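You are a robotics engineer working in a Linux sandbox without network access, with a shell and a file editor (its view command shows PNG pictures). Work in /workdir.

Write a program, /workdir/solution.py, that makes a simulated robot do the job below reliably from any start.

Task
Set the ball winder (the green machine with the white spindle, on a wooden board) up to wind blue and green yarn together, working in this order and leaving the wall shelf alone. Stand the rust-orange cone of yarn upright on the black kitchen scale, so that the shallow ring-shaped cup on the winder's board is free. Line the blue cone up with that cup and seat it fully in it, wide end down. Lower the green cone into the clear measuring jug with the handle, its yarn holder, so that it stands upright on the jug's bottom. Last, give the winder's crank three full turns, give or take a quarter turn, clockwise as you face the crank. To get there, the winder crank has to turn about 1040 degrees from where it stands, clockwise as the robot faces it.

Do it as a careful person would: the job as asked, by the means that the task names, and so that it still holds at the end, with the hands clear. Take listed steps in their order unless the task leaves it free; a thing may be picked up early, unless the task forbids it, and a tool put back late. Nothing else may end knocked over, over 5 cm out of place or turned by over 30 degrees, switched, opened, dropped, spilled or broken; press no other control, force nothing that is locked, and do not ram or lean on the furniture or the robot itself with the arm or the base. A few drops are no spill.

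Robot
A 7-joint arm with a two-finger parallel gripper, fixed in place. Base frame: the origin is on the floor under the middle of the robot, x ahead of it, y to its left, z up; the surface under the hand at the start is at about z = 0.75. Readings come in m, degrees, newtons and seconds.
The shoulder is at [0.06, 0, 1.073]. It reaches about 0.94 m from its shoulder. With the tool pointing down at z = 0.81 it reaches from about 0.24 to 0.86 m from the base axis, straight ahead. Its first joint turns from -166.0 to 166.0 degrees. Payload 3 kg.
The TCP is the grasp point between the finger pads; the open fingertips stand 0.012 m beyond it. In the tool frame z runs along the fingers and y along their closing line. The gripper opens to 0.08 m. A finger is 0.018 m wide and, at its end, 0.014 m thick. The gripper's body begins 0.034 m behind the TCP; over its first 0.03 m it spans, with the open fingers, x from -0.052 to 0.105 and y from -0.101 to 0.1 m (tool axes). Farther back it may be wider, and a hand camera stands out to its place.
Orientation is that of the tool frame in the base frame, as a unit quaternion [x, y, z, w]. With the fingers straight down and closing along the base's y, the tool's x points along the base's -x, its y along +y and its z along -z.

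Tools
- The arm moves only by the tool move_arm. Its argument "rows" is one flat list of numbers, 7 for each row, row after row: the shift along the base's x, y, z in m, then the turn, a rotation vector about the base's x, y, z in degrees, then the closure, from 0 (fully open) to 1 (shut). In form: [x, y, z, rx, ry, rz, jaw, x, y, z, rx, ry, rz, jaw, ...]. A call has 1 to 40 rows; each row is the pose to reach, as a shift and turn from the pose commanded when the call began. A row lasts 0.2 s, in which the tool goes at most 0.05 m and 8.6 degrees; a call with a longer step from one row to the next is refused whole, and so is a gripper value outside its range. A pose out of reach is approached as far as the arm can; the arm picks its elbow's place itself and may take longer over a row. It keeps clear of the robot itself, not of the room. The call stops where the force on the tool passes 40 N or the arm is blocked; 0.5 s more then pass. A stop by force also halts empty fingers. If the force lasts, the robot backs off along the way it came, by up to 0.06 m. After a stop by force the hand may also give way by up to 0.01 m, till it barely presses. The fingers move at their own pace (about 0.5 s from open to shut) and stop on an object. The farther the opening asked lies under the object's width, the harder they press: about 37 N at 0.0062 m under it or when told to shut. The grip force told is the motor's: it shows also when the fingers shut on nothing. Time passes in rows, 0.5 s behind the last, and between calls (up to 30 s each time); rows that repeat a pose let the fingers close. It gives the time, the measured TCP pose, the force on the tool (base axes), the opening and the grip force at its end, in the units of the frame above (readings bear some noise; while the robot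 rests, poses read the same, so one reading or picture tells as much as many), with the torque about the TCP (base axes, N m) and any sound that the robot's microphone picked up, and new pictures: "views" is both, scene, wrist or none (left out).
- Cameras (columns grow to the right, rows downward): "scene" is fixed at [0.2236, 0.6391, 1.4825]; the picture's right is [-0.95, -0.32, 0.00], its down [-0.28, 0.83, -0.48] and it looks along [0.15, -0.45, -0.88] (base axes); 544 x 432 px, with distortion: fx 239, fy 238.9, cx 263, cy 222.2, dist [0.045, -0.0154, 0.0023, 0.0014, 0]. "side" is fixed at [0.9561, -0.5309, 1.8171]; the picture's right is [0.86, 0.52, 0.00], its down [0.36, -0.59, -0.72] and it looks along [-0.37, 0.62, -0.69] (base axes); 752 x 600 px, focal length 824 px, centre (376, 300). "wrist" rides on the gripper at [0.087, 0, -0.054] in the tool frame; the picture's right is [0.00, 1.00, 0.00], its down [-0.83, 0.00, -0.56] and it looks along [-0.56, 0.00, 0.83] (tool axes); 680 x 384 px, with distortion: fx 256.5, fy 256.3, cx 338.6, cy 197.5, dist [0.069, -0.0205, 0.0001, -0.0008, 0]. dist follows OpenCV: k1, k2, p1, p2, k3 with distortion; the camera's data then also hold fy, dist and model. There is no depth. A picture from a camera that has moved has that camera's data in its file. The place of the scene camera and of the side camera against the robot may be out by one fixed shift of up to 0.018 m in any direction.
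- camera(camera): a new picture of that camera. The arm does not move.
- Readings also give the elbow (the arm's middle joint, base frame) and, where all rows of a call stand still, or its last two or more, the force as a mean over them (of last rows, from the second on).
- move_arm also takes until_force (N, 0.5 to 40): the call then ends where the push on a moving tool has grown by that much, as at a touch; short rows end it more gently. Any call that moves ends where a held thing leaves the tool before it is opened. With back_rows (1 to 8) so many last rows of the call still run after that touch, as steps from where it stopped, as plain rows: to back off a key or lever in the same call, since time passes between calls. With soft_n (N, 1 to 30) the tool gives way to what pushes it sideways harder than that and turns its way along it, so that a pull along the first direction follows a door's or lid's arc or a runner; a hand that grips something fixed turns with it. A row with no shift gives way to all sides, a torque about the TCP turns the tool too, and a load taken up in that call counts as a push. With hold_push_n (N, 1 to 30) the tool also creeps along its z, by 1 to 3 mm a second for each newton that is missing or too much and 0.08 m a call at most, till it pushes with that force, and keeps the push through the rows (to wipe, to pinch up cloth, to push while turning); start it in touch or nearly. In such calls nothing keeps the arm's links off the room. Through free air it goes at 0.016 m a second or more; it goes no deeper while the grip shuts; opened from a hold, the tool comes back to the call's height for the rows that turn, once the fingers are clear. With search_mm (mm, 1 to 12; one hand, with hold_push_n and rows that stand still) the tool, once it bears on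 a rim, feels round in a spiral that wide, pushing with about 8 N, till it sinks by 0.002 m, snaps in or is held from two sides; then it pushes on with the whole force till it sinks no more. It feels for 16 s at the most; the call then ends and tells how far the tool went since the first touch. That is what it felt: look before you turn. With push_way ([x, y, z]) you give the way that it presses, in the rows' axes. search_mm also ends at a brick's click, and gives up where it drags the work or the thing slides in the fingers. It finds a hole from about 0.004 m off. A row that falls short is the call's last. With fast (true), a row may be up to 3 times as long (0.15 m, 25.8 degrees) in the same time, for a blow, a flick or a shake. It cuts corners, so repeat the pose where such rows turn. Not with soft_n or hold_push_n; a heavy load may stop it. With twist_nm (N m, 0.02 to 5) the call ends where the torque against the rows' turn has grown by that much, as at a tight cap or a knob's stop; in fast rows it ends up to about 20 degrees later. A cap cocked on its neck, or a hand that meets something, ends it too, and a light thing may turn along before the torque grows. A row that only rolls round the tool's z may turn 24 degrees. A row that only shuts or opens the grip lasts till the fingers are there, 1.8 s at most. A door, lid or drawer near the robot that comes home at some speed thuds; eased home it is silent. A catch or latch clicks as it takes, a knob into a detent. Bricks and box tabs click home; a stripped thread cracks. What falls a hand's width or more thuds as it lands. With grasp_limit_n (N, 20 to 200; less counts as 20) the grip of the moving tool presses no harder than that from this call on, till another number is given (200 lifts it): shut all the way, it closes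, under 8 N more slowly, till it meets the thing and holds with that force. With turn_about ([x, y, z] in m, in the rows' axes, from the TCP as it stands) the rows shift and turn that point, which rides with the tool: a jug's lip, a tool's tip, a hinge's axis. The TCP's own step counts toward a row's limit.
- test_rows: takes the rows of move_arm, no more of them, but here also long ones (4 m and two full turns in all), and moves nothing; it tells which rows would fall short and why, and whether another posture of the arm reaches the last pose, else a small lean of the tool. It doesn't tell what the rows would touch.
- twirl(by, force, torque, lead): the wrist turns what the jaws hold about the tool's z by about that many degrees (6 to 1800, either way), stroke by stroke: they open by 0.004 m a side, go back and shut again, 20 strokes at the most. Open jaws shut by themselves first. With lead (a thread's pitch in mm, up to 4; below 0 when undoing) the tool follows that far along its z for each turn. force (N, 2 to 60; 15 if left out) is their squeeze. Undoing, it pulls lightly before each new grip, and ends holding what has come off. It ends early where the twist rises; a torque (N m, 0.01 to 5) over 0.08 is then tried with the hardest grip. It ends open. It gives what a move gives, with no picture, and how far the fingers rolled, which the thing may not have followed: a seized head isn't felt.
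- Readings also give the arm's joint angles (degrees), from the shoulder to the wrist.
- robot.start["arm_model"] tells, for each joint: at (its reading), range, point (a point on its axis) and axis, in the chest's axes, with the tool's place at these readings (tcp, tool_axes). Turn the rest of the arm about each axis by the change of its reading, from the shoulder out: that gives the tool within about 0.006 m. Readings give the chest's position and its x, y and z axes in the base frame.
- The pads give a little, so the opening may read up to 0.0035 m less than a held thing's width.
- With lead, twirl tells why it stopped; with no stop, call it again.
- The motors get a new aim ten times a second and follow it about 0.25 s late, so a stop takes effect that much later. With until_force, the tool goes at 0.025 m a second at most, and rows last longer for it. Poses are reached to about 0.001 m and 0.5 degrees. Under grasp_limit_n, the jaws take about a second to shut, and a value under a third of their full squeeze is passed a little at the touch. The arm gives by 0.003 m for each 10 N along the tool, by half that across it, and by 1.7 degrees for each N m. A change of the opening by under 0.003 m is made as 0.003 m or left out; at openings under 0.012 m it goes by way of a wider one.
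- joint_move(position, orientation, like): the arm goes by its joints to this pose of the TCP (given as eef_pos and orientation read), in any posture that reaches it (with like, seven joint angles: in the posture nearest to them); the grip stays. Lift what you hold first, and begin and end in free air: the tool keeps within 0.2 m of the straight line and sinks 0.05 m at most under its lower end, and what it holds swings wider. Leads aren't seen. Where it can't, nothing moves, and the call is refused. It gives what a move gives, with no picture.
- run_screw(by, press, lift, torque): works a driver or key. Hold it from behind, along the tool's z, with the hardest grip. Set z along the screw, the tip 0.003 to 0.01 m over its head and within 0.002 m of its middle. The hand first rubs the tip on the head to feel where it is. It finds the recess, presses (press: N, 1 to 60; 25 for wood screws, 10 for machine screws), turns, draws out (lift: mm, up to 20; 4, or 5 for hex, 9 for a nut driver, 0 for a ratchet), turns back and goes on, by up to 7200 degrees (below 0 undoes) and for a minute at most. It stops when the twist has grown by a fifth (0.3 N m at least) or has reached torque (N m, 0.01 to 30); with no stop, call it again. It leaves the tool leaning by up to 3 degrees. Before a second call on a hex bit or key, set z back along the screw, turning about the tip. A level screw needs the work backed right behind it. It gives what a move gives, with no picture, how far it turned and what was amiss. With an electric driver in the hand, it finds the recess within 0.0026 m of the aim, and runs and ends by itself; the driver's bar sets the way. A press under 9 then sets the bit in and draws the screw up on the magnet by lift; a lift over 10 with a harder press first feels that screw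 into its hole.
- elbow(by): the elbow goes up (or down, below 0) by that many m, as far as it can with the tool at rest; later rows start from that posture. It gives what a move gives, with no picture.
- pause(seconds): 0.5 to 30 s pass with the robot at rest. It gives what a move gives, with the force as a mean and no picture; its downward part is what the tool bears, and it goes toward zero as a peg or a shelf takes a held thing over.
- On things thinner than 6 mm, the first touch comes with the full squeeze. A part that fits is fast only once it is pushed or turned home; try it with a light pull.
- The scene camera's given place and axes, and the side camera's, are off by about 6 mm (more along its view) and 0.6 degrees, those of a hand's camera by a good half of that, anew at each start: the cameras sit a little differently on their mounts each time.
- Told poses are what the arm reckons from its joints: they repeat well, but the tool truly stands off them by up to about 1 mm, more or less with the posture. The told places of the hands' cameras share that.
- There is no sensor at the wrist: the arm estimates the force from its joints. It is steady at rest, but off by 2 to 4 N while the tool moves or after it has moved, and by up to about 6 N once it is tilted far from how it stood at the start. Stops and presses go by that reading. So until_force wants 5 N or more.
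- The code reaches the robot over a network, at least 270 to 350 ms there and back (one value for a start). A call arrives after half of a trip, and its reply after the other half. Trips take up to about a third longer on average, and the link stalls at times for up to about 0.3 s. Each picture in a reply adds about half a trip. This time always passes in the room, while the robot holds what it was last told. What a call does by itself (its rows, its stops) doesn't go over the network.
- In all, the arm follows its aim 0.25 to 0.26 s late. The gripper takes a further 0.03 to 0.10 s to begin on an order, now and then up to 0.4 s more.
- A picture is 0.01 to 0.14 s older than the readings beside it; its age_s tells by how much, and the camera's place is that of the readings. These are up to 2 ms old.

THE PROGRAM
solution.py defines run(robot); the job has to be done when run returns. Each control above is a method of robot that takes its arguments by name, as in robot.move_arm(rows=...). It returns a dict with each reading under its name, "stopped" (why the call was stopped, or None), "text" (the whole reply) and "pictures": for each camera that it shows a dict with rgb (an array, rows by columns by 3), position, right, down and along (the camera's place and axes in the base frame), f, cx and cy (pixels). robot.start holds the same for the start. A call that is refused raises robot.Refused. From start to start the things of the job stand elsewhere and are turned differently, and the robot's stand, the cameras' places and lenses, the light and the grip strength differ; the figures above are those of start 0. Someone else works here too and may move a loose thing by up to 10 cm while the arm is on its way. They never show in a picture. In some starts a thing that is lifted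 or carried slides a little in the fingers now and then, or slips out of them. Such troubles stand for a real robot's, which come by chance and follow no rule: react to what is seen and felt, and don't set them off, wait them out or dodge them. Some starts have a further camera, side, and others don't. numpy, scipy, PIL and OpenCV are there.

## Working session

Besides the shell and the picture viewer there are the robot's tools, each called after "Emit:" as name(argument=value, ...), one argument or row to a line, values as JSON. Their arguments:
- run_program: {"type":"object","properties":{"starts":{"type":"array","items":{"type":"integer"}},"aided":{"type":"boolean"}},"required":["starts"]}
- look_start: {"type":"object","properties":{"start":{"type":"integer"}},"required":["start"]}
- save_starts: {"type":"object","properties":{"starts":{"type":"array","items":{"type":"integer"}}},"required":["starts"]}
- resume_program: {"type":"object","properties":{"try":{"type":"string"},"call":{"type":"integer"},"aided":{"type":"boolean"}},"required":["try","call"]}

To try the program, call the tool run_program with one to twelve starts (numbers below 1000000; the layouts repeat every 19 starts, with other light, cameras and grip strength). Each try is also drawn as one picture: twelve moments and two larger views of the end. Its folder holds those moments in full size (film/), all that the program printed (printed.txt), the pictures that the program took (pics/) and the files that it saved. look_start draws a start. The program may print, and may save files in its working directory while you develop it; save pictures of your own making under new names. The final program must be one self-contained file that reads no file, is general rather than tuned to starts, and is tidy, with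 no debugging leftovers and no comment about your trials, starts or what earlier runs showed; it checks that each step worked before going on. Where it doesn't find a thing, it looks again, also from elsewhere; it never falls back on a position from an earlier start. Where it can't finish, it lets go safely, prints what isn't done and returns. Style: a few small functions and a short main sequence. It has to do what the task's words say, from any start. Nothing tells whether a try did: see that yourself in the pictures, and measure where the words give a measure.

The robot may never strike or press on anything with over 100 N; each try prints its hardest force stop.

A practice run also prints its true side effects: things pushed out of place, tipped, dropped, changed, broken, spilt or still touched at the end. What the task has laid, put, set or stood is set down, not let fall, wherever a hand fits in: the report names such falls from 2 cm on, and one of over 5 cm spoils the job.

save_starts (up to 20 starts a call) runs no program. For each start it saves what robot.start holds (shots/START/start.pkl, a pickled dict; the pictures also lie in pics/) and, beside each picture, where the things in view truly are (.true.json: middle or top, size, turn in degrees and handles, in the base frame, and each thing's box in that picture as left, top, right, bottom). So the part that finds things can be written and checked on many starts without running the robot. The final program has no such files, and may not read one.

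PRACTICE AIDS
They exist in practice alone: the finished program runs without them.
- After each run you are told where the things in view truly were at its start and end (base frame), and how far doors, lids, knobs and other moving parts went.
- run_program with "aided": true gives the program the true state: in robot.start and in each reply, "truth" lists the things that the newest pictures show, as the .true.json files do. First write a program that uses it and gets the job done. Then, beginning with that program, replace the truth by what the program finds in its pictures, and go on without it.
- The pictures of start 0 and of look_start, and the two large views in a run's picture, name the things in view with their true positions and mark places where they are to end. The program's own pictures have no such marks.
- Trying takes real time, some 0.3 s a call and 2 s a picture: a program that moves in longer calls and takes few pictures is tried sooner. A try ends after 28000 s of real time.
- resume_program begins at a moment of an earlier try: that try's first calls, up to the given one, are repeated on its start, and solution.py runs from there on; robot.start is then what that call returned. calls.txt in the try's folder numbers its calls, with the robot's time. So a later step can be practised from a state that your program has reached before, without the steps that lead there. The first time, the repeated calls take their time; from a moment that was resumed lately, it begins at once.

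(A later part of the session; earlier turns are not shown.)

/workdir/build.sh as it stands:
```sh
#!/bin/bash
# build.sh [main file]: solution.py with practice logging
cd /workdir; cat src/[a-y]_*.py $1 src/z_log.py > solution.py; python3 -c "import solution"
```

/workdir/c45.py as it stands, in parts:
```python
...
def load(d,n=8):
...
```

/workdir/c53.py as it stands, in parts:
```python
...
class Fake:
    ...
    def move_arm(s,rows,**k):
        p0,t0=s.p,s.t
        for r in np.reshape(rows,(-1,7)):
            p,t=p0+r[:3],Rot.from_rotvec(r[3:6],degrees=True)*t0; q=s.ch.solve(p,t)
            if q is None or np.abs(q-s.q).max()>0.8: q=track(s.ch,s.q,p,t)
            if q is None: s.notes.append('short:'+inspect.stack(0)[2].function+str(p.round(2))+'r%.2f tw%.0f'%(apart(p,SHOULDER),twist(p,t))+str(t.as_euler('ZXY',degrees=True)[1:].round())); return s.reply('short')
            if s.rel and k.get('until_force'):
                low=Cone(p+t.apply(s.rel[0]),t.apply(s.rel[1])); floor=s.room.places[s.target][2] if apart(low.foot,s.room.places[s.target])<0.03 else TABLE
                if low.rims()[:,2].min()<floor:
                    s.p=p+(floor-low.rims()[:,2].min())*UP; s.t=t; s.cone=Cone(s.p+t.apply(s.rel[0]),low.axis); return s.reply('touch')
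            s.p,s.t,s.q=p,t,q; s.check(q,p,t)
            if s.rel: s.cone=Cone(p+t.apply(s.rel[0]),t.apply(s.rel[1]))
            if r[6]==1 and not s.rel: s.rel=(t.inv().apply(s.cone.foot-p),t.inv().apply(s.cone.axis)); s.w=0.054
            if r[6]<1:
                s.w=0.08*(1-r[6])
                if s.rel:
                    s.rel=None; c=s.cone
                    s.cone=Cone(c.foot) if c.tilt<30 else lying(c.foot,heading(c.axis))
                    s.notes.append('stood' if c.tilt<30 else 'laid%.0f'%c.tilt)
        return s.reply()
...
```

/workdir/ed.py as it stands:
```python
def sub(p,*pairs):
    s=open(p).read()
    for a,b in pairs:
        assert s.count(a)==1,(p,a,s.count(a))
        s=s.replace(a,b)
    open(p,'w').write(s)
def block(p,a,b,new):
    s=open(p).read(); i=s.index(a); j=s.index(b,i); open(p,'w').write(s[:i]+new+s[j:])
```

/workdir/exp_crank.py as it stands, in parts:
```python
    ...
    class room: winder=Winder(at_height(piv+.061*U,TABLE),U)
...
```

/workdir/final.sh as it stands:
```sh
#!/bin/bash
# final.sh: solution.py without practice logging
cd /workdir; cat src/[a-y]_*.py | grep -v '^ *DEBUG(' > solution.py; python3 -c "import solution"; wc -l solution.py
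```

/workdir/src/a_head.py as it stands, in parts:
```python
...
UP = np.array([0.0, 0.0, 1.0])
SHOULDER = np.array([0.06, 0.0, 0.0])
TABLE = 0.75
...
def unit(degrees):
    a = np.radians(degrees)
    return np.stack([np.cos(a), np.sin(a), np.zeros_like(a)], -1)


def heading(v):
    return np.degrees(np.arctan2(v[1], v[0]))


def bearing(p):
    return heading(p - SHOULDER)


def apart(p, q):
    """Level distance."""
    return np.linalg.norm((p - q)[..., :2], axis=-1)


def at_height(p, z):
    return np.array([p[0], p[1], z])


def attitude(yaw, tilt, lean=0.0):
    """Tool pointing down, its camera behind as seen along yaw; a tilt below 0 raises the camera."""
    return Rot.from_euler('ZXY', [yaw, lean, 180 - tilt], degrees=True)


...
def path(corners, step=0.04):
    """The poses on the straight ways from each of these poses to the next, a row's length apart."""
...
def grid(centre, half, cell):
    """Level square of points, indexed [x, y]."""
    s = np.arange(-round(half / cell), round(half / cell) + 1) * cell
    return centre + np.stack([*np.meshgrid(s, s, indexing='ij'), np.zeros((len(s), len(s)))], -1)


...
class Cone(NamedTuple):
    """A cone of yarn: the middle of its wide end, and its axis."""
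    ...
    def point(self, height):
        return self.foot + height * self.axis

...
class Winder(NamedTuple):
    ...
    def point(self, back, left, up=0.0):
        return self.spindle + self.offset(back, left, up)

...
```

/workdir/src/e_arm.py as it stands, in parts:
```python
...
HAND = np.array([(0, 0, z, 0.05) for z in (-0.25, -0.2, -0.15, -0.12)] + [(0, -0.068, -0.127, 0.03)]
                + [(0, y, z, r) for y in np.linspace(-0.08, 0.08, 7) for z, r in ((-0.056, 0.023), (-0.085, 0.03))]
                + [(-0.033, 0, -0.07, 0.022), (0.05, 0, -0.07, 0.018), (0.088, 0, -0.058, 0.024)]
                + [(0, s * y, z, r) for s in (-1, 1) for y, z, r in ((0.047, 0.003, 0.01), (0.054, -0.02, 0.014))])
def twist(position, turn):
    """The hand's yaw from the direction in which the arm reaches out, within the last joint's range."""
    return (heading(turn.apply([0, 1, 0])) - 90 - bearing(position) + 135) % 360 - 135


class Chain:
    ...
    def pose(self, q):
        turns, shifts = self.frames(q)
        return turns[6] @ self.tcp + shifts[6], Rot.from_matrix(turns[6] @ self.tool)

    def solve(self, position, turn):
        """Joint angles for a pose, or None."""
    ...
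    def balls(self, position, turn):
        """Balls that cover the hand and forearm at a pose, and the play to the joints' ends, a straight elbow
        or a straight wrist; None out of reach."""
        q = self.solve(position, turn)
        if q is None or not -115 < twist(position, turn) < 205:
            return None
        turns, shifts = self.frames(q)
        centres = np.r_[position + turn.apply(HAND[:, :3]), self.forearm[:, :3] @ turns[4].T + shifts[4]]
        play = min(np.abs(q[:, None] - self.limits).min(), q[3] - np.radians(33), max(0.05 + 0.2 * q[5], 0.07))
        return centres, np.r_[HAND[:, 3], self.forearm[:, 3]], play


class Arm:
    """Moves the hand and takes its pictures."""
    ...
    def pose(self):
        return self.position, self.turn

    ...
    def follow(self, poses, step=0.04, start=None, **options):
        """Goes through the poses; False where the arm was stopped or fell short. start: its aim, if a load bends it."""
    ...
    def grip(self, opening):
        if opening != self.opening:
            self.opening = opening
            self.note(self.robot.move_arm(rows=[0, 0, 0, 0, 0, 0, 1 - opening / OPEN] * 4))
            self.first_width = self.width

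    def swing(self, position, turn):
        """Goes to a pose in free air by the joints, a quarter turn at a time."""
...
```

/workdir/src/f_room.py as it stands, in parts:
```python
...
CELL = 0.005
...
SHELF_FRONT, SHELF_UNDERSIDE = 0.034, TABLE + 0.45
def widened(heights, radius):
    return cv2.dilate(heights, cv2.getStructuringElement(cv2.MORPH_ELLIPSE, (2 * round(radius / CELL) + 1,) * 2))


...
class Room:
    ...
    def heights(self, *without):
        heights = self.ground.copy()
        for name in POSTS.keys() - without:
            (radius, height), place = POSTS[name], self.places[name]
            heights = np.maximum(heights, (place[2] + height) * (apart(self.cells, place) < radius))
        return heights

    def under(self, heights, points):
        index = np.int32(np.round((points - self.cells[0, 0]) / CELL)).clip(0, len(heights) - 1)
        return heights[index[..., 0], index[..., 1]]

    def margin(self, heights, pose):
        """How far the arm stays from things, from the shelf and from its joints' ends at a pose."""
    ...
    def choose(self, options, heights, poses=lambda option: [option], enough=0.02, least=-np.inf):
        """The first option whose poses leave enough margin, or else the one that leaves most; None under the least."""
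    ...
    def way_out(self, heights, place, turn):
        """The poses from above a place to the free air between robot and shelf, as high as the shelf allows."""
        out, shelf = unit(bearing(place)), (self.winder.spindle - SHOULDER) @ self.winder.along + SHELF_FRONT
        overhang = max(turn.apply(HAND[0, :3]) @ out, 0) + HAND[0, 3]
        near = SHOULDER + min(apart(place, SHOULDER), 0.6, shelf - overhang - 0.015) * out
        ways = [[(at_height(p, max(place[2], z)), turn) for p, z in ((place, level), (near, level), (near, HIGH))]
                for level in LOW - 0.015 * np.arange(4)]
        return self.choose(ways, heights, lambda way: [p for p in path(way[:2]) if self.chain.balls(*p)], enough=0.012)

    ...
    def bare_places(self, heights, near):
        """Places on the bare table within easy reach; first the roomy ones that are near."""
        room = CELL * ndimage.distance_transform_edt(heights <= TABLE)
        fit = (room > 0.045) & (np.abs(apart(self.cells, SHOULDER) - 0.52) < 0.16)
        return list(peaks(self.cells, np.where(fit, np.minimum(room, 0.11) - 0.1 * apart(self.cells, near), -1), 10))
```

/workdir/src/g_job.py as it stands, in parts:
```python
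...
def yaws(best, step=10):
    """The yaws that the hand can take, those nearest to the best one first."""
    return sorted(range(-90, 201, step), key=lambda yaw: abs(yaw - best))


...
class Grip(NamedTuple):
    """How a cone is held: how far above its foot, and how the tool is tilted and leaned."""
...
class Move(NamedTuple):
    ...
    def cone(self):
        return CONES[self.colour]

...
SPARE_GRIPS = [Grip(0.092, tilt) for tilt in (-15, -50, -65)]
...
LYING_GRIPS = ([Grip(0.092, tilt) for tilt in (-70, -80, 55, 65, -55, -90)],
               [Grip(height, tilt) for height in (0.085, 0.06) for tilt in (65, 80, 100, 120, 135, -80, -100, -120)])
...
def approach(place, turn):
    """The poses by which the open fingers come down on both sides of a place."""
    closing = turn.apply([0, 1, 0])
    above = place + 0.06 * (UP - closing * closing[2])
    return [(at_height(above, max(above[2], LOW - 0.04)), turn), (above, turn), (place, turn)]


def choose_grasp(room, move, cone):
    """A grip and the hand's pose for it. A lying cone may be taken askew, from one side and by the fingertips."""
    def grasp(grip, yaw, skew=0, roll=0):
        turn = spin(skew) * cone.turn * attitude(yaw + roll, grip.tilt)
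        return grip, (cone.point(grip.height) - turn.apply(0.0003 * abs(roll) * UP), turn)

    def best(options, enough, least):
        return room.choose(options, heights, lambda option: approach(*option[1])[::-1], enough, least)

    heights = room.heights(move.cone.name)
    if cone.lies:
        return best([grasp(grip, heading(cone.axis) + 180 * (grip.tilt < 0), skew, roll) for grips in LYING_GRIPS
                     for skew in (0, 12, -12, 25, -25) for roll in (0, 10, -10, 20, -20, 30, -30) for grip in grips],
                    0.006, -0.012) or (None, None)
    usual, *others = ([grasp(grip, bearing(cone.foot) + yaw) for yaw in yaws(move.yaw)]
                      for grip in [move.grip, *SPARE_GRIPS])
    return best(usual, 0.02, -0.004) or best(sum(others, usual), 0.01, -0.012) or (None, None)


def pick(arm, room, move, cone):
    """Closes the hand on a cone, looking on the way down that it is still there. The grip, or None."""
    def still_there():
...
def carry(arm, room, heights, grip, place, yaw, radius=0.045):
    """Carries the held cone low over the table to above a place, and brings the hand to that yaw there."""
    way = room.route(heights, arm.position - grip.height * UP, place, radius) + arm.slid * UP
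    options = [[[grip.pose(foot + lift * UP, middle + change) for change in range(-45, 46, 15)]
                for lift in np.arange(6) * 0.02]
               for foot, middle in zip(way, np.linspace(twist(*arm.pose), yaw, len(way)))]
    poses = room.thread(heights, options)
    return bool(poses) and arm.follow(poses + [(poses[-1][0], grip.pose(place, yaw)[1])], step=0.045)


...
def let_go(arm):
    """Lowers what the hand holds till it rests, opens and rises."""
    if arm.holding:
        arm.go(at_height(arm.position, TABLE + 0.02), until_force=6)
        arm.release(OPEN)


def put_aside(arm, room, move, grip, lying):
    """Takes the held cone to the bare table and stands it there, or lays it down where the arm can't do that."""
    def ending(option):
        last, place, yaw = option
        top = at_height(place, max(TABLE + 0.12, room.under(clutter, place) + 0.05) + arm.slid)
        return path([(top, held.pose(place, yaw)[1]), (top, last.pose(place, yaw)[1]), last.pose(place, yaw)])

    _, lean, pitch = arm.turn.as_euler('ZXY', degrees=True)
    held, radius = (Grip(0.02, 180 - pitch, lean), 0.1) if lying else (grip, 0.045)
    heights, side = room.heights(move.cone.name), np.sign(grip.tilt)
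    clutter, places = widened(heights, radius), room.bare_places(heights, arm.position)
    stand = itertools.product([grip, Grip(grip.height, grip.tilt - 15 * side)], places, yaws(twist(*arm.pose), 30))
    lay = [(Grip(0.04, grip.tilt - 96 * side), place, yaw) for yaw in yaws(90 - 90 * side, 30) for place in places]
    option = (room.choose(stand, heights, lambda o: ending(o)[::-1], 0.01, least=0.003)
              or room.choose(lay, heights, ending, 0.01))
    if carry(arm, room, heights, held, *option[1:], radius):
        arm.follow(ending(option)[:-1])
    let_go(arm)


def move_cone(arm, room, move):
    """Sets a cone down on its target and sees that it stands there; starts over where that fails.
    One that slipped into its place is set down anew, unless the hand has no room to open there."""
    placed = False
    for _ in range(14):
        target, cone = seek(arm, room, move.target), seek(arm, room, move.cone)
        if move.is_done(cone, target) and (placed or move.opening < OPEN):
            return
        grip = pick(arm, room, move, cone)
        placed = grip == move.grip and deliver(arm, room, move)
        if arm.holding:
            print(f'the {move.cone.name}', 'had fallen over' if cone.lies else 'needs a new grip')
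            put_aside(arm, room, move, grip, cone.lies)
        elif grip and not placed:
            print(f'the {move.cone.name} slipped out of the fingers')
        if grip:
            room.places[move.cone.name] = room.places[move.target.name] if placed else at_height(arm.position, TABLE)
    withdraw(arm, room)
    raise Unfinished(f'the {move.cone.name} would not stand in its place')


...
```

```bash
cd /workdir && cat f0.txt | tail -4 | cut -c1-250; python3 - <<'EOF'
s=open('c53.py').read()
s=s.replace("            if q is None: s.notes","            if q is None and VERB: print('   at',np.degrees(s.q).round(),'fresh now',np.degrees(s.ch.solve(s.p,s.t)).round() if s.ch.solve(s.p,s.t) is not None else None,'next',np.degrees(s.ch.solve(p,t)).round() if s.ch.solve(p,t) is not None else None,inspect.stack(0)[2].function,'tw %.0f'%twist(s.p,s.t))\n            if q is None: s.notes")
s=s.replace("ok=n=0\n","ok=n=0; VERB=os.environ.get('ONLY')\n")
s=s.replace("        R=Fake(","        if VERB and '%s%s%.0f'%(d[-2:],colour[0],heading(c.axis)) not in VERB.split(): continue\n        R=Fake(")
open('c53.py','w').write(s)
EOF
(ONLY="03g-148 07b-55 07b-125 13g-35" timeout 400 python3 c53.py 0 6 | cut -c1-220 | awk '!s[$0]++' | head -30 > f2.txt &) ; ONLY="04b-75 08g-75 14b-30 16g169" timeout 400 python3 c53.py 1 6 | cut -c1-220 | awk '!s[$0]++' | head -30; sleep 30; cat f2.txt
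```

```text
2009 rust [ 0.565 -0.537] h-71 ok ['laid100', 'stood', 'stood'] [('shelf', (-0.001, 'carry/put_aside/move_cone', [0.4, -0.55, 0.91]))]
2013 green [0.348 0.447] h-35 ok ['laid96', 'short:carry[0.42 0.24 0.91]r0.43 tw-90[-10. 174.]', 'short:go[0.42 0.24 0.84]r0.43 tw-97[-10. 174.]', 'laid96'] [('things', (-0.014, 'swing/move_to/look_down', [0.23, 0.23, 0.88]))]
2019 green [0.427 0.245] h-124 FAIL ['short:put_aside[0.43 0.16 0.87]r0.41 tw-60[ -0. 178.]', 'laid90', 'short:withdraw[0.43 0.16 0.91]r0.41 tw-60[  0. 171.]', 'short:move_to[0.43 0.16 0.91]r0.41 tw-60[  0. 171.]'] []
cases 60 ok 57
2004 blue [0.623 0.118] h-75 ok ['short:carry[0.66 0.06 0.92]r0.61 tw-103[ -0. 164.]', 'laid96', 'laid96', 'short:carry[0.63 0.07 0.92]r0.57 tw-102[-10. 164.]'] [('things', (-0.024, 'let_go/put_aside/move_cone', [0.63, 0
2008 green [ 0.477 -0.051] h-75 ok ['short:carry[ 0.46 -0.12  0.91]r0.42 tw-90[ -0. 174.]', 'laid96', 'stood', 'stood'] []
2014 blue [0.472 0.212] h-30 ok ['short:carry[0.53 0.15 0.92]r0.49 tw-97[-10. 174.]', 'laid96', 'stood', 'stood'] []
2016 green [0.528 0.306] h169 FAIL ['laid84', 'laid96', 'short:put_aside[0.48 0.22 0.87]r0.47 tw-29[ -9. 168.]', 'laid89'] []
cases 4 ok 3
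2003 green [0.179 0.455] h-148 FAIL ['laid92', 'laid96', 'short:put_aside[0.25 0.44 0.87]r0.48 tw-29[ -9. 168.]', 'laid90'] []
2007 blue [ 0.375 -0.143] h-55 ok ['short:carry[ 0.41 -0.22  0.87]r0.41 tw-87[ -0. 164.]', 'laid96', 'stood', 'stood'] [('things', (-0.02, 'swing/move_to/look_down', [0.46, -0.06, 0.78]))]
2007 blue [ 0.475 -0.233] h-125 FAIL ['short:put_aside[ 0.42 -0.36  0.87]r0.51 tw-60[  0. 161.]', 'laid96', 'short:withdraw[ 0.42 -0.36  0.91]r0.51 tw-60[  0. 154.]', 'short:withdraw[ 0.42 -0.36  0.91]r0.51 tw-60[  0. 15
2013 green [0.348 0.447] h-35 ok ['laid96', 'short:carry[0.42 0.24 0.91]r0.43 tw-90[-10. 174.]', 'short:go[0.42 0.24 0.84]r0.43 tw-97[-10. 174.]', 'laid96'] [('things', (-0.014, 'swing/move_to/look_down', [0.23, 0.23, 0.
cases 4 ok 2
```

```bash
cd /workdir && sed -i "s/'tw %.0f'%twist(s.p,s.t))/'tw %.0f'%twist(s.p,s.t),file=sys.stderr)/" c53.py; (ONLY="03g-148 07b-55 07b-125" timeout 400 python3 c53.py 0 6 2>&1 | cut -c1-200 | awk '!s[$0]++' | head -20 > f2.txt &) ; ONLY="04b-75 08g-75 16g169" timeout 400 python3 c53.py 1 6 2>&1| cut -c1-200 | awk '!s[$0]++' | head -20; sleep 20; cat f2.txt
```

```text
   at [ -50.   57.   75.  104.  -68.   84. -209.] fresh now None next None carry tw -110
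   at [ -52.   76.   90.  103.  -75.  105. -209.] fresh now [ 10.  22.   0. 109. -12.  64. 117.] next [ 11.  22.   0. 110. -14.  62. 113.] carry tw -109
2004 blue [0.623 0.118] h-75 ok ['short:carry[0.66 0.06 0.92]r0.61 tw-103[ -0. 164.]', 'laid96', 'laid96', 'short:carry[0.63 0.07 0.92]r0.57 tw-102[-10. 164.]'] [('things', (-0.024, 'let_go/put_aside/
   at [  74.  -91.  -82.  143.  -87.  100. -209.] fresh now [-16.  -4.   0. 151. -10.  35. 106.] next [-16.  -4.   0. 151. -10.  34. 100.] carry tw -97
2008 green [ 0.477 -0.051] h-75 ok ['short:carry[ 0.46 -0.12  0.91]r0.42 tw-90[ -0. 174.]', 'laid96', 'stood', 'stood'] []
   at [  59.   29.  -23.  115.  164.  -31. -127.] fresh now [ 27.   8.   0. 146. -51.  22.  75.] next [ 28.   8.   0. 145. -33.  25.  59.] put_aside tw -29
   at [  58.   27.  -22.  115.  162.  -32. -126.] fresh now [ 28.   6.   0. 146. -49.  23.  72.] next [ 29.   1.   0. 147. -42.  26.  66.] withdraw tw -29
2016 green [0.528 0.306] h169 FAIL ['laid84', 'laid96', 'short:put_aside[0.48 0.22 0.87]r0.47 tw-29[ -9. 168.]', 'laid89'] []
cases 3 ok 2
   at [  97.   30.  -22.  112.  164.  -32. -127.] fresh now [ 67.   9.   0. 144. -50.  22.  74.] next [ 67.   9.   0. 143. -33.  25.  58.] put_aside tw -29
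   at [  96.   29.  -21.  112.  163.  -33. -127.] fresh now [ 67.   7.   0. 144. -48.  23.  72.] next [ 68.   3.   0. 145. -42.  26.  66.] withdraw tw -29
   at [  96.   29.  -21.  112.  163.  -33. -127.] fresh now [ 67.   7.   0. 144. -48.  23.  72.] next [ 68.   3.   0. 145. -42.  26.  66.] move_to tw -29
2003 green [0.179 0.455] h-148 FAIL ['laid92', 'laid96', 'short:put_aside[0.25 0.44 0.87]r0.48 tw-29[ -9. 168.]', 'laid90'] []
   at [-118.   50.   88.  147.  -75.   70. -209.] fresh now None next [-30.   0.   0. 153. -33.  30. 118.] carry tw -94
2007 blue [ 0.375 -0.143] h-55 ok ['short:carry[ 0.41 -0.22  0.87]r0.41 tw-87[ -0. 164.]', 'laid96', 'stood', 'stood'] [('things', (-0.02, 'swing/move_to/look_down', [0.46, -0.06, 0.78]))]
   at [ -9.  36. -28. 107. 164. -33. -94.] fresh now [-43.  13.   0. 138. -55.  28. 111.] next [-44.  12.   0. 138. -41.  26.  97.] put_aside tw -60
   at [ -9.  36. -28. 107. 164. -33. -94.] fresh now [-43.  12.   0. 138. -55.  28. 111.] next [-42.   7.   0. 139. -49.  31. 105.] withdraw tw -60
   at [ -9.  36. -28. 107. 164. -33. -94.] fresh now [-43.  12.   0. 138. -55.  28. 111.] next [-42.   7.   0. 139. -49.  31. 105.] move_to tw -60
2007 blue [ 0.475 -0.233] h-125 FAIL ['short:put_aside[ 0.42 -0.36  0.87]r0.51 tw-60[  0. 161.]', 'laid96', 'short:withdraw[ 0.42 -0.36  0.91]r0.51 tw-60[  0. 154.]', 'short:withdraw[ 0.42 -0.36  0.91
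cases 3 ok 1
```

```bash
cd /workdir && python3 - <<'EOF'
from ed import *
import glob
e=glob.glob('src/e_arm*')[0]; g=glob.glob('src/g_job*')[0]
sub(e,('''        play = min(np.abs(q[:, None] - self.limits).min(), q[3] - np.radians(33), max(0.05 + 0.2 * q[5], 0.07))
''','''        wrist = min(max(0.05 + 0.2 * q[5], 0.07), max(1.35 - abs(q[4]), 0.055))
        play = min(np.abs(q[:, None] - self.limits).min(), q[3] - np.radians(33), wrist)
'''),('''        or a straight wrist; None out of reach."""''','''        or a wrist about to flip; None out of reach."""'''))
sub(g,('''    options = [[[grip.pose(foot''','''    way = way.repeat(1 + 6 // len(way), 0)  # steps enough for the hand to turn the way its last joint allows
    options = [[[grip.pose(foot'''))
EOF
./final.sh; (timeout 1500 python3 c53.py 0 6 > f0.txt 2>&1 &) ; timeout 575 python3 c53.py 1 6 > f1.txt 2>&1; cut -c1-300 f0.txt f1.txt
```

```text
1066 solution.py
2001 rust [0.741 0.186] h129 ok ['stood', 'stood'] [('shelf', (-0.003, 'withdraw/move_to/look_down', [0.51, 0.2, 1.04]))]
2003 rust [0.397 0.773] h-73 ok ['stood', 'stood'] [('shelf', (-0.001, 'carry/put_aside/move_cone', [0.41, 0.72, 0.91]))]
2007 blue [ 0.475 -0.233] h-125 FAIL ['short:carry[ 0.42 -0.36  0.88]r0.51 tw-60[  0. 154.]', 'laid96', 'short:withdraw[ 0.42 -0.36  0.94]r0.51 tw-54[  0. 154.]', 'short:withdraw[ 0.42 -0.36  0.94]r0.51 tw-54[  0. 154.]'] []
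2009 rust [ 0.565 -0.537] h-71 ok ['laid100', 'stood', 'stood'] [('shelf', (-0.001, 'carry/put_aside/move_cone', [0.4, -0.55, 0.91]))]
2011 blue [ 0.421 -0.546] h35 FAIL ['laid96', 'laid96', 'laid96', 'laid96'] []
2006 green [ 0.276 -0.289] h167 FAIL ['laid96', 'short:put_aside[ 0.14 -0.5   0.87]r0.50 tw-60[  0. 161.]', 'laid96', 'short:withdraw[ 0.14 -0.5   0.91]r0.50 tw-60[  0. 154.]'] []
2008 rust [0.781 0.077] h-59 ok ['stood', 'stood'] [('shelf', (-0.001, 'carry/put_aside/move_cone', [0.82, 0.0, 0.91]))]
cases 54 ok 53
```

```bash
cd /workdir && sleep 45; cat f0.txt | tail -3 | cut -c1-250; python3 - <<'EOF'
s=open('c53.py').read()
s=s.replace("                    s.notes.append('stood'","                    if VERB: print('  released',s.cone.foot.round(3),'r%.2f'%apart(s.cone.foot,SHOULDER),'heading rel %.0f'%(heading(c.axis)-bearing(c.foot)),'tilt %.0f'%c.tilt,file=sys.stderr)\n                    s.notes.append('stood'")
s=s.replace("ok=n=0;","cg=S.choose_grasp\ndef spy(room,move,cone):\n    g,p=cg(room,move,cone)\n    if VERB: print('  grasp',g,p and 'tw %.0f'%twist(*p),p and 'm %.3f'%min(room.margin(room.heights(move.cone.name),x) for x in approach(*p)),file=sys.stderr)\n    return g,p\nS.choose_grasp=spy\nok=n=0;")
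open('c53.py','w').write(s)
EOF
(ONLY="11b35 07b-125" timeout 400 python3 c53.py 0 6 2>&1 | cut -c1-200 | awk '!s[$0]++' | head -30 > f2.txt &) ; ONLY="06g167" timeout 400 python3 c53.py 1 6 2>&1| cut -c1-200 | awk '!s[$0]++' | head -20; sleep 100; cat f2.txt
```

```text
2009 rust [ 0.565 -0.537] h-71 ok ['laid100', 'stood', 'stood'] [('shelf', (-0.001, 'carry/put_aside/move_cone', [0.4, -0.55, 0.91]))]
2011 blue [ 0.421 -0.546] h35 FAIL ['laid96', 'laid96', 'laid96', 'laid96'] []
cases 60 ok 58
  grasp Grip(height=0.06, tilt=-120, lean=0) tw 47 m 0.011
  released [ 0.209 -0.435  0.786] r0.46 heading rel -66 tilt 96
  grasp Grip(height=0.092, tilt=-70, lean=0) tw 123 m 0.014
   at [-44.  35. -29. 109. 164. -33. -93.] fresh now [-79.  11.   0. 140. -56.  27. 112.] next [-80.  11.   0. 140. -42.  25.  98.] put_aside tw -60
  released [ 0.069 -0.553  0.786] r0.55 heading rel 128 tilt 96
   at [-44.  35. -29. 109. 164. -33. -93.] fresh now [-79.  11.   0. 140. -56.  27. 112.] next [-78.   6.   0. 141. -50.  30. 106.] withdraw tw -60
  grasp Grip(height=0.092, tilt=-80, lean=0) tw -60 m 0.012
   at [-44.  35. -29. 109. 164. -33. -93.] fresh now [-79.  11.   0. 140. -56.  27. 112.] next [-78.   6.   0. 141. -50.  30. 106.] move_to tw -60
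2006 green [ 0.276 -0.289] h167 FAIL ['laid96', 'short:put_aside[ 0.14 -0.5   0.87]r0.50 tw-60[  0. 161.]', 'laid96', 'short:withdraw[ 0.14 -0.5   0.91]r0.50 tw-60[  0. 154.]'] []
cases 1 ok 0
  grasp Grip(height=0.092, tilt=-70, lean=0) tw 95 m 0.014
   at [-19.  32. -14. 109. 149. -33. -87.] fresh now [-44.  13.   0. 139. -59.  24. 108.] next [-43.  12.   0. 138. -54.  28. 110.] carry tw -54
  released [ 0.412 -0.451  0.786] r0.57 heading rel 134 tilt 96
   at [  -7.   30.  -30.  109.  164.  -33. -102.] fresh now [-43.   7.   0. 140. -52.  27. 100.] next [-42.   2.   0. 141. -46.  30.  94.] withdraw tw -54
  grasp Grip(height=0.092, tilt=-80, lean=0) tw -54 m 0.011
   at [  -7.   30.  -30.  109.  164.  -33. -102.] fresh now [-43.   7.   0. 140. -52.  27. 100.] next [-42.   2.   0. 141. -46.  30.  94.] move_to tw -54
2007 blue [ 0.475 -0.233] h-125 FAIL ['short:carry[ 0.42 -0.36  0.88]r0.51 tw-60[  0. 154.]', 'laid96', 'short:withdraw[ 0.42 -0.36  0.94]r0.51 tw-54[  0. 154.]', 'short:withdraw[ 0.42 -0.36  0.94]r0.
  grasp Grip(height=0.085, tilt=120, lean=0) tw 85 m 0.008
  released [ 0.388 -0.527  0.786] r0.62 heading rel 67 tilt 96
  grasp Grip(height=0.085, tilt=100, lean=0) tw 60 m 0.013
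  released [ 0.417 -0.449  0.786] r0.57 heading rel -0 tilt 96
  grasp Grip(height=0.085, tilt=100, lean=0) tw 0 m 0.010
  released [ 0.417 -0.449  0.786] r0.57 heading rel 0 tilt 96
2011 blue [ 0.421 -0.546] h35 FAIL ['laid96', 'laid96', 'laid96', 'laid96'] []
cases 2 ok 0
```

```bash
cd /workdir && cat > exp_c.py <<'EOF'

def run(robot):
    arm=Arm(robot)
    P=lambda b,r,z:at_height(SHOULDER+r*unit(b),z)
    for tilt,t0,t1,r in((40,123,-60,0.46),(45,95,-60,0.5),(60,-29,-29,0.47),(60,40,40,0.47)):
        arm.swing(P(40,r,1.04),attitude(40+t0,0)); 
        if t0==t1: arm.swing(P(40,r,1.04),attitude(40+t0,tilt))
        a=arm.follow([(P(40,r,0.96),attitude(40+t0,tilt))]); print('start',a,np.degrees(arm.joints).round())
        a=arm.follow([(P(b,r,0.96),attitude(b+t,tilt)) for b,t in zip(np.linspace(40,30,8),np.linspace(t0,t1,8))]); print(' turned',a,np.degrees(arm.joints).round())
        a=arm.follow([(P(30,r,0.98),attitude(30+t1,-10)),(P(30,r,0.98),attitude(30+t1,-50))]); print(' stood',a,np.degrees(arm.joints).round())
        a=arm.follow([(P(30,r,1.04),arm.turn)]); print(' up',a,np.degrees(arm.joints).round())
EOF
./build.sh exp_c.py
```

```text
(no output)
```

Emit:
run_program(
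  starts=[0],
  aided=true,
)

```text
start 0: the program ran to its end; ended at 73 s after 25 calls; force stops 0; side effects: none; picture: runs/053_start0/film.png
truly, at the start (base frame, m): cone of yarn middle [0.859, 0.392, 0.825], turned -45.0 degrees; kitchen scale pan top [0.338, 0.663, 0.768], turned -45.0 degrees; cone of yarn middle [0.441, 0.088, 0.809], turned -84.0 degrees; cone cup of the ball winder top [0.859, 0.392, 0.766], turned -45.0 degrees; cone of yarn middle [0.314, 0.161, 0.809], turned 14.0 degrees; dye jug top [0.211, 0.442, 0.754], turned 119.0 degrees; winder crank middle [0.689, 0.196, 0.83], turned to 40.0 degrees (shut 0.0, open 360.0); counter key middle [0.578, 0.27, 0.807], slid to -0.0 (shut 0.0, open 0.005); number wheel middle [0.56, 0.283, 0.777], turned to -0.0 degrees (shut 0.0, open 360.0); row counter middle [0.566, 0.283, 0.775], turned -45.0 degrees; stirring stick middle [0.719, 0.433, 1.235], turned -45.0 degrees; index card middle [0.421, 0.449, 0.75], turned -45.0 degrees; winder spindle middle [0.753, 0.286, 0.838], turned to 200.0 degrees (shut 0.0, open 360.0); measuring jug middle [0.204, 0.455, 0.822], turned 119.0 degrees; weaving comb middle [0.672, 0.403, 0.755], turned -45.0 degrees; ink pad middle [0.516, 0.558, 0.758], turned -45.0 degrees
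truly, at the end (base frame, m): cone of yarn middle [0.859, 0.392, 0.825], turned -45.0 degrees; kitchen scale pan top [0.338, 0.663, 0.768], turned -45.0 degrees; cone of yarn middle [0.441, 0.088, 0.809], turned -84.0 degrees; cone cup of the ball winder top [0.859, 0.392, 0.766], turned -45.0 degrees; cone of yarn middle [0.314, 0.161, 0.809], turned 14.0 degrees; dye jug top [0.211, 0.442, 0.754], turned 119.0 degrees; winder crank middle [0.689, 0.196, 0.83], turned to 40.0 degrees (shut 0.0, open 360.0); counter key middle [0.578, 0.27, 0.807], slid to -0.0 (shut 0.0, open 0.005); number wheel middle [0.56, 0.283, 0.777], turned to -0.0 degrees (shut 0.0, open 360.0); row counter middle [0.566, 0.283, 0.775], turned -45.0 degrees; winder spindle middle [0.753, 0.286, 0.838], turned to 200.0 degrees (shut 0.0, open 360.0); index card middle [0.421, 0.449, 0.75], turned -45.0 degrees; stirring stick middle [0.719, 0.433, 1.235], turned -45.0 degrees; weaving comb middle [0.672, 0.403, 0.755], turned -45.0 degrees; measuring jug middle [0.204, 0.455, 0.822], turned 119.0 degrees; ink pad middle [0.516, 0.558, 0.758], turned -45.0 degrees
truly, parts that move: winder crank turns from 0 (shut) to 360 (open) degrees: 40 at the start, 40 to 40 on the way, 40 at the end; counter key slides from 0 (shut) to 5 (open) mm: -0 at the start, -0 to -0 on the way, -0 at the end; number wheel turns from 0 (shut) to 360 (open) degrees: -0 at the start, -0 to -0 on the way, -0 at the end; winder spindle turns from 0 (shut) to 360 (open) degrees: 200 at the start, 200 to 200 on the way, 200 at the end; kitchen scale tare button slides from 0 (shut) to 2 (open) mm: -0 at the start, -0 to -0 on the way, -0 at the end; button box lid turns from 0 (shut) to 100 (open) degrees: -0 at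 the start, -0 to -0 on the way, -0 at the end
start True [  38.   10.   -9.  124.   30.   79. -149.]
 turned True [-74. -35. 115. 121. 165. -33. -91.]
 stood False [-75. -33. 116. 121. 165. -33. -92.]
 up False [-74. -32. 114. 122. 164. -33. -91.]
start True [  32.   10.   -6.  126.   47.   70. -136.]
 turned True [101.  41. -61. 114. 164. -33. -89.]
 stood False [ 98.  38. -59. 114. 164. -33. -91.]
 up False [100.  36. -60. 115. 163. -33. -91.]
start True [-42. -54.  94. 165.  -6. -29.  70.]
 turned True [-52. -54.  94. 165.  -5. -30.  69.]
 stood True [ -5.  25.  31. 104.   8.  99.  26.]
 up True [ -6.  21.  32. 101.  11. 107.  27.]
start True [  31.   -6.    0.  153.  107.   43. -143.]
 turned True [  26.   -7.   -5.  153.  106.   43. -142.]
 stood True [ 24.  20.  18. 108. -27. 100. -20.]
 up True [ 24.  16.  19. 104. -26. 106. -23.]
calls 25 pics 0 clock 72.7 cpu 0
```

```bash
cd /workdir && python3 - <<'EOF'
from ed import *
import glob
g=glob.glob('src/g_job*')[0]
sub(g,('''    if cone.lies:
        return best([grasp(grip, heading(cone.axis) + 180 * (grip.tilt < 0), skew, roll) for grips in LYING_GRIPS
                     for skew in (0, 12, -12, 25, -25) for roll in (0, 10, -10, 20, -20, 30, -30) for grip in grips],
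                    0.006, -0.012) or (None, None)
    usual, *others = ([grasp(grip, bearing(cone.foot) + yaw) for yaw in yaws(move.yaw)]
                      for grip in [move.grip, *SPARE_GRIPS])
    return best(usual, 0.02, -0.004) or best(sum(others, usual), 0.01, -0.012) or (None, None)
''','''    if cone.lies:
        usual, *others = ([grasp(grip, heading(cone.axis) + 180 * (grip.tilt < 0), skew, roll)
                           for skew in (0, 12, -12, 25, -25) for roll in (0, 10, -10, 20, -20, 30, -30)
                           for grip in grips] for grips in LYING_GRIPS)
        enough, least = 0.006, 0.002
    else:
        usual, *others = ([grasp(grip, bearing(cone.foot) + yaw) for yaw in yaws(move.yaw)]
                          for grip in [move.grip, *SPARE_GRIPS])
        enough, least = 0.02, -0.004
    return best(usual, enough, least) or best(sum(others, usual), min(enough, 0.01), -0.012) or (None, None)
'''),
('''        return path([(top, held.pose(place, yaw)[1]), (top, last.pose(place, yaw)[1]), last.pose(place, yaw)])
''','''        turning = [(top, held.pose(place, on_way)[1]) for on_way in np.linspace(twist(*arm.pose), yaw, 12)]
        return turning, path([turning[-1], (top, last.pose(place, yaw)[1]), last.pose(place, yaw)])
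'''),
('''    option = (room.choose(stand, heights, lambda o: ending(o)[::-1], 0.01, least=0.003)
              or room.choose(lay, heights, ending, 0.01))
''','''    option = (room.choose(stand, heights, lambda o: sum(ending(o), [])[::-1], 0.01, least=0.003)
              or room.choose(lay, heights, lambda o: ending(o)[1], 0.01))
'''),
('''        arm.follow(ending(option)[:-1])
''','''        arm.follow(ending(option)[1][:-1])
'''))
EOF
./final.sh; (ONLY="11b35 07b-125" timeout 500 python3 c53.py 0 6 2>&1 | cut -c1-200 | awk '!s[$0]++' | head -30 > f2.txt &) ; ONLY="06g167" timeout 400 python3 c53.py 1 6 2>&1| cut -c1-200 | awk '!s[$0]++' | head -20; sleep 60; cat f2.txt
```

```text
1070 solution.py
  grasp Grip(height=0.06, tilt=-120, lean=0) tw 47 m 0.011
  released [ 0.209 -0.435  0.786] r0.46 heading rel -66 tilt 96
  grasp Grip(height=0.092, tilt=-70, lean=0) tw 123 m 0.014
  released [ 0.135 -0.445  0.75 ] r0.45 heading rel 81 tilt 0
  grasp Grip(height=0.101, tilt=0, lean=0) tw 0 m 0.017
  released [ 0.471 -0.157  0.754] r0.44 heading rel 201 tilt 0
cases 1 ok 1
  grasp Grip(height=0.092, tilt=-70, lean=0) tw 95 m 0.014
  released [ 0.36 -0.29  0.75] r0.42 heading rel 106 tilt 0
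  grasp Grip(height=0.092, tilt=-33, lean=0) tw 100 m 0.027
  released [ 0.834 -0.28   0.766] r0.82 heading rel 152 tilt 0
  grasp Grip(height=0.085, tilt=120, lean=0) tw 85 m 0.008
  released [ 0.388 -0.527  0.786] r0.62 heading rel 67 tilt 96
  grasp Grip(height=0.085, tilt=100, lean=0) tw 60 m 0.013
  released [ 0.417 -0.449  0.786] r0.57 heading rel -0 tilt 96
  grasp Grip(height=0.085, tilt=100, lean=0) tw 0 m 0.010
  released [ 0.417 -0.449  0.786] r0.57 heading rel 0 tilt 96
2011 blue [ 0.421 -0.546] h35 FAIL ['laid96', 'laid96', 'laid96', 'laid96'] []
cases 2 ok 1
```

```bash
cd /workdir && cat > c55.py <<'EOF'
from c45 import *
room=pickle.load(open('rooms/2011.pkl','rb')); H=room.heights('blue cone')
print('d',(room.winder.spindle-SHOULDER)@room.winder.along+SHELF_FRONT,heading(room.winder.along))
def parts(pose):
    b=room.chain.balls(*pose)
    if b is None: return None
    c,r,play=b; around=grid(np.zeros(3),0.08,CELL).reshape(-1,3); above=c[:,2:]-room.under(H,c[:,None]+around)
    th=np.hypot(apart(around,0),np.maximum(above,0)).min(1)-r; sh=np.hypot(np.maximum(SHELF_FRONT-(c-room.winder.spindle)@room.winder.along,0),np.maximum(SHELF_UNDERSIDE-c[:,2],0))-r
    return round(th.min()*1000),round(sh.min()*1000),round((0.2*play-0.01)*1000)
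foot=np.array([0.417,-0.449,0.786]); h=bearing(foot); cone=Cone(foot,unit(h)*np.cos(0.1)-np.sin(0.1)*UP)
for grip in LYING_GRIPS[0]:
    turn=cone.turn*attitude(h+180*(grip.tilt<0),grip.tilt); pose=cone.point(grip.height),turn
    print(grip,twist(*pose),[parts(p) for p in approach(*pose)])
for p in room.bare_places(H,foot): print(p.round(2),'r %.2f'%apart(p,SHOULDER),[parts(x) for x in approach(*Grip(0.03,26).pose(p,180))])
EOF
python3 c55.py
```

```text
d 0.658832706161373 0.25
Grip(height=0.092, tilt=-70, lean=0) 180.0 [(45, 140, 63), (-15, 171, 59), (-20, 212, 56)]
Grip(height=0.092, tilt=-80, lean=0) 180.0 [(50, 163, 51), (0, 189, 47), (-19, 225, 44)]
Grip(height=0.092, tilt=55, lean=0) 0.0 [None, None, None]
Grip(height=0.092, tilt=65, lean=0) 0.0 [(51, 129, 69), (3, 163, 66), (-25, 205, 63)]
Grip(height=0.092, tilt=-55, lean=0) 180.0 [None, None, None]
Grip(height=0.092, tilt=-90, lean=0) 180.0 [(50, 187, 40), (14, 208, 36), (-19, 240, 32)]
[ 0.34 -0.4   0.75] r 0.48 [(51, 265, 48), (17, 284, 43), (-17, 312, 39)]
[ 0.37 -0.19  0.75] r 0.36 [(37, 217, 43), (17, 240, 37), (17, 272, 30)]
[ 0.42 -0.18  0.75] r 0.40 [(45, 165, 44), (-10, 192, 38), (-19, 230, 33)]
[ 0.45 -0.14  0.75] r 0.41 [(62, 132, 45), (26, 164, 39), (16, 206, 34)]
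[ 0.4  -0.12  0.75] r 0.36 [(72, 179, 43), (44, 205, 36), (17, 242, 30)]
[ 0.44 -0.08  0.75] r 0.38 [(95, 143, 44), (65, 173, 38), (17, 214, 32)]
[ 0.34 -0.24  0.75] r 0.37 [(22, 256, 43), (-24, 276, 37), (-24, 305, 31)]
[ 0.33 -0.6   0.75] r 0.66 [(49, 270, 62), (2, 289, 58), (1, 317, 55)]
[ 0.33 -0.34  0.75] r 0.44 [(44, 276, 46), (-1, 294, 40), (-30, 321, 35)]
[ 0.39 -0.4   0.75] r 0.52 [(33, 219, 50), (16, 241, 45), (10, 272, 41)]
```

```bash
cd /workdir && python3 - <<'EOF'
from ed import *
import glob
g=glob.glob('src/g_job*')[0]
s=open(g).read(); a=s.index('def put_aside'); b=s.index('def move_cone')
s=s[:a]+'''def put_aside(arm, room, move, grip, lying):
    """Takes the held cone to the bare table and stands it there, or else lays it down ready for a better grip."""
    def ending(last, place, yaw):
        top = at_height(place, max(TABLE + 0.12, room.under(clutter, place) + 0.05) + arm.slid)
        return path([(top, held.pose(place, yaw)[1]), (top, last.pose(place, yaw)[1]), last.pose(place, yaw)])

    def all_the_way(option):
        way, (_, place, yaw) = ending(*option), option
        return way[::-1] + [(way[0][0], held.pose(place, y)[1]) for y in np.linspace(twist(*arm.pose), yaw, 12)]

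    def better_grip(place):
        return approach(*Grip(0.027, 26).pose(place + (0.092 - grip.height) * unit(bearing(place)), 180))[1:]

    _, lean, pitch = arm.turn.as_euler('ZXY', degrees=True)
    held, radius = (Grip(0.02, 180 - pitch, lean), 0.1) if lying else (grip, 0.045)
    heights, side = room.heights(move.cone.name), np.sign(grip.tilt)
    clutter, places = widened(heights, radius), room.bare_places(heights, arm.position)
    stand = itertools.product([grip, Grip(grip.height, grip.tilt - 15 * side)], places, yaws(twist(*arm.pose), 30))
    lay = [(Grip(0.04, grip.tilt - 96 * side), place, yaw) for yaw in yaws(90 - 90 * side, 30) for place in places]
    option = (room.choose(stand, heights, all_the_way, 0.01, least=0.003)
              or room.choose(lay, heights, lambda o: better_grip(o[1]) + all_the_way(o), 0.008))
    if carry(arm, room, heights, held, *option[1:], radius):
        arm.follow(ending(*option)[:-1])
    let_go(arm)


'''+s[b:]
open(g,'w').write(s)
EOF
./final.sh; (timeout 2500 python3 c53.py 0 9 10 > f0.txt 2>&1 &) ; timeout 2500 python3 c53.py 1 9 10 > f1.txt 2>&1; sleep 100; cut -c1-300 f0.txt f1.txt
```

```text
1075 solution.py
Still running in the background as job /tmp/bash_jobs.1000/705674e40d34 (pid 10070).
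```

```bash
cd /workdir && sleep 60; cut -c1-320 f0.txt f1.txt; pgrep -f c53.py
```

```text
2003 rust [0.393 0.806] h-61 ok ['stood', 'stood'] [('shelf', (-0.001, 'carry/put_aside/move_cone', [0.44, 0.73, 0.91]))]
2003 blue [0.58  0.565] h-159 ok ['stood', 'stood'] [('shelf', (-0.001, 'withdraw/move_to/look_down', [0.39, 0.45, 1.04]))]
2005 rust [0.798 0.131] h-90 ok ['laid96', 'stood', 'stood'] [('shelf', (-0.003, 'carry/put_aside/move_cone', [0.72, -0.1, 0.91]))]
2007 rust [ 0.696 -0.055] h-79 ok ['stood', 'stood'] [('shelf', (-0.028, 'swing/move_to/look_down', [0.6, 0.08, 1.03]))]
2007 rust [ 0.723 -0.071] h-51 ok ['stood', 'stood'] [('shelf', (-0.001, 'carry/put_aside/move_cone', [0.78, -0.14, 0.91]))]
2009 rust [ 0.438 -0.519] h-167 ok ['stood', 'stood'] [('shelf', (-0.006, 'swing/move_to/look_down', [0.47, -0.39, 1.0]))]
2013 rust [0.472 0.57 ] h-76 ok ['stood', 'stood'] [('shelf', (-0.004, 'carry/put_aside/move_cone', [0.5, 0.52, 0.91]))]
2015 rust [ 0.417 -0.696] h93 ok ['laid31', 'stood', 'stood'] [('shelf', (-0.008, 'swing/move_to/look_down', [0.35, -0.43, 1.04]))]
2017 rust [0.561 0.518] h-43 FAIL ['laid96', 'laid96', 'laid96', 'laid96'] []
2019 rust [0.501 0.588] h17 ok ['laid96', 'stood', 'stood'] [('shelf', (-0.001, 'move_to/pick/move_cone', [0.58, 0.61, 0.92]))]
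cases 90 ok 89
2004 blue [0.619 0.087] h117 ok ['laid100', 'laid96', 'laid96', 'laid96'] []
2006 rust [ 0.685 -0.534] h-179 ok ['stood', 'stood'] [('shelf', (-0.001, 'carry/put_aside/move_cone', [0.59, -0.53, 0.91]))]
2016 rust [0.873 0.228] h125 ok ['stood', 'stood'] [('shelf', (-0.005, 'swing/move_to/look_down', [0.63, 0.14, 1.04]))]
cases 81 ok 81
```

```bash
cd /workdir && python3 - <<'EOF'
from ed import *
import glob
f=glob.glob('src/f_room*')[0]
sub(f,('''        out, shelf = unit(bearing(place)), (self.winder.spindle - SHOULDER) @ self.winder.along + SHELF_FRONT
        overhang = max(turn.apply(HAND[0, :3]) @ out, 0) + HAND[0, 3]
        near = SHOULDER + min(apart(place, SHOULDER), 0.6, shelf - overhang - 0.015) * out
''','''        shelf = (self.winder.spindle - SHOULDER) @ self.winder.along + SHELF_FRONT
        overhang = max(0, *unit(bearing(place) + np.array([-35, 0, 35])) @ turn.apply(HAND[0, :3])) + HAND[0, 3]
        near = SHOULDER + min(apart(place, SHOULDER), 0.6, shelf - overhang - 0.02) * unit(bearing(place))
'''))
EOF
./final.sh; (ONLY="03b-159 07r-79 09r-167 15r93 17r-43" timeout 500 python3 c53.py 0 9 10 2>&1 | cut -c1-200 | awk '!s[$0]++' | grep -v "tilt 0\|tilt=-33" | head -40 > f2.txt &) ; ONLY="16r125 04b117" timeout 400 python3 c53.py 1 9 10 2>&1| cut -c1-200 | awk '!s[$0]++' | head -20; sleep 100; cat f2.txt
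```

```text
1075 solution.py
  grasp Grip(height=0.06, tilt=120, lean=0) tw 76 m 0.010
  released [0.577 0.041 0.786] r0.52 heading rel -158 tilt 100
  grasp Grip(height=0.06, tilt=120, lean=0) tw 193 m 0.012
  released [0.583 0.029 0.786] r0.52 heading rel -169 tilt 96
  grasp Grip(height=0.06, tilt=120, lean=0) tw 192 m 0.017
  released [0.585 0.017 0.786] r0.52 heading rel -180 tilt 96
  grasp Grip(height=0.085, tilt=120, lean=0) tw 180 m 0.009
  released [0.604 0.018 0.786] r0.54 heading rel -180 tilt 96
  grasp Grip(height=0.085, tilt=100, lean=0) tw 180 m 0.006
  released [ 0.523 -0.069  0.786] r0.47 heading rel 100 tilt 96
  grasp Grip(height=0.092, tilt=-90, lean=0) tw -92 m 0.008
  released [0.546 0.016 0.759] r0.49 heading rel -180 tilt 15
  grasp Grip(height=0.092, tilt=-33, lean=0) tw 110 m 0.025
  released [0.858 0.394 0.766] r0.89 heading rel -18 tilt 0
2004 blue [0.619 0.087] h117 ok ['laid100', 'laid96', 'laid96', 'laid96'] []
  grasp Grip(height=0.092, tilt=55, lean=0) tw 127 m 0.008
  released [0.687 0.14  0.765] r0.64 heading rel 22 tilt 25
  grasp Grip(height=0.092, tilt=-33, lean=0) tw 120 m 0.024
  released [0.753 0.479 0.768] r0.84 heading rel 20 tilt 0
cases 2 ok 2
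  grasp Grip(height=0.092, tilt=-70, lean=0) tw -29 m 0.010
  released [0.489 0.537 0.759] r0.69 heading rel 122 tilt 15
  grasp Grip(height=0.092, tilt=-30, lean=0) tw 130 m 0.021
  grasp Grip(height=0.092, tilt=65, lean=0) tw -66 m 0.009
2007 rust [ 0.696 -0.055] h-79 ok ['stood', 'stood'] [('shelf', (-0.004, 'carry/put_aside/move_cone', [0.71, -0.14, 0.91]))]
  grasp Grip(height=0.092, tilt=65, lean=0) tw -104 m 0.007
  released [ 0.367 -0.531  0.759] r0.61 heading rel 92 tilt 15
  grasp Grip(height=0.092, tilt=-36, lean=0) tw 120 m 0.025
  grasp Grip(height=0.092, tilt=-70, lean=0) tw -1 m 0.004
  released [ 0.39  -0.609  0.786] r0.69 heading rel 187 tilt 31
  grasp Grip(height=0.092, tilt=-90, lean=0) tw 8 m 0.011
  grasp Grip(height=0.092, tilt=55, lean=0) tw -94 m 0.011
  released [0.561 0.518 0.786] r0.72 heading rel -89 tilt 96
2017 rust [0.561 0.518] h-43 FAIL ['laid96', 'laid96', 'laid96', 'laid96'] []
cases 5 ok 4
```

```bash
cd /workdir && python3 - <<'EOF'
from ed import *
import glob
g=glob.glob('src/g_job*')[0]
sub(g,('''    lay = [(Grip(0.04, grip.tilt - 96 * side), place, yaw) for yaw in yaws(90 - 90 * side, 30) for place in places]
''','''    lay = [(Grip(0.04, grip.tilt - 96 * side), place, yaw) for yaw in yaws(90 - 90 * side, 30)[:4] for place in places]
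'''))
EOF
./final.sh; (timeout 2500 python3 c53.py 0 6 20 > f0.txt 2>&1 &) ; timeout 2500 python3 c53.py 1 6 20 > f1.txt 2>&1; while pgrep -f c53.py >/dev/null; do sleep 5; done; cut -c1-300 f0.txt f1.txt
```

```text
1075 solution.py
2005 rust [0.778 0.085] h-32 FAIL ['laid96', 'short:withdraw[ 0.41 -0.23  1.04]r0.42 tw180[   0. -156.]', 'short:withdraw[ 0.41 -0.23  1.04]r0.42 tw180[   0. -156.]', 'short:withdraw[ 0.41 -0.23  1.04]r0.42 tw180[   0. -156.]'] []
2011 rust [ 0.728 -0.019] h35 FAIL ['laid96', 'laid96', 'laid96', 'laid96'] []
2013 rust [0.496 0.575] h93 FAIL ['laid96', 'laid96', 'laid96', 'laid96'] []
cases 60 ok 57
2012 blue [0.274 0.361] h137 FAIL ['laid96', 'short:withdraw[0.34 0.34 1.04]r0.43 tw0[ -0. 156.]', 'short:withdraw[0.34 0.34 1.04]r0.43 tw0[ -0. 156.]', 'short:withdraw[0.34 0.34 1.04]r0.43 tw0[ -0. 156.]'] []
2014 green [0.366 0.208] h-175 FAIL ['laid96', 'short:withdraw[0.37 0.3  1.04]r0.43 tw0[  0. 156.]', 'short:withdraw[0.37 0.3  1.04]r0.43 tw0[  0. 156.]', 'short:withdraw[0.37 0.3  1.04]r0.43 tw0[  0. 156.]'] []
cases 54 ok 52
```

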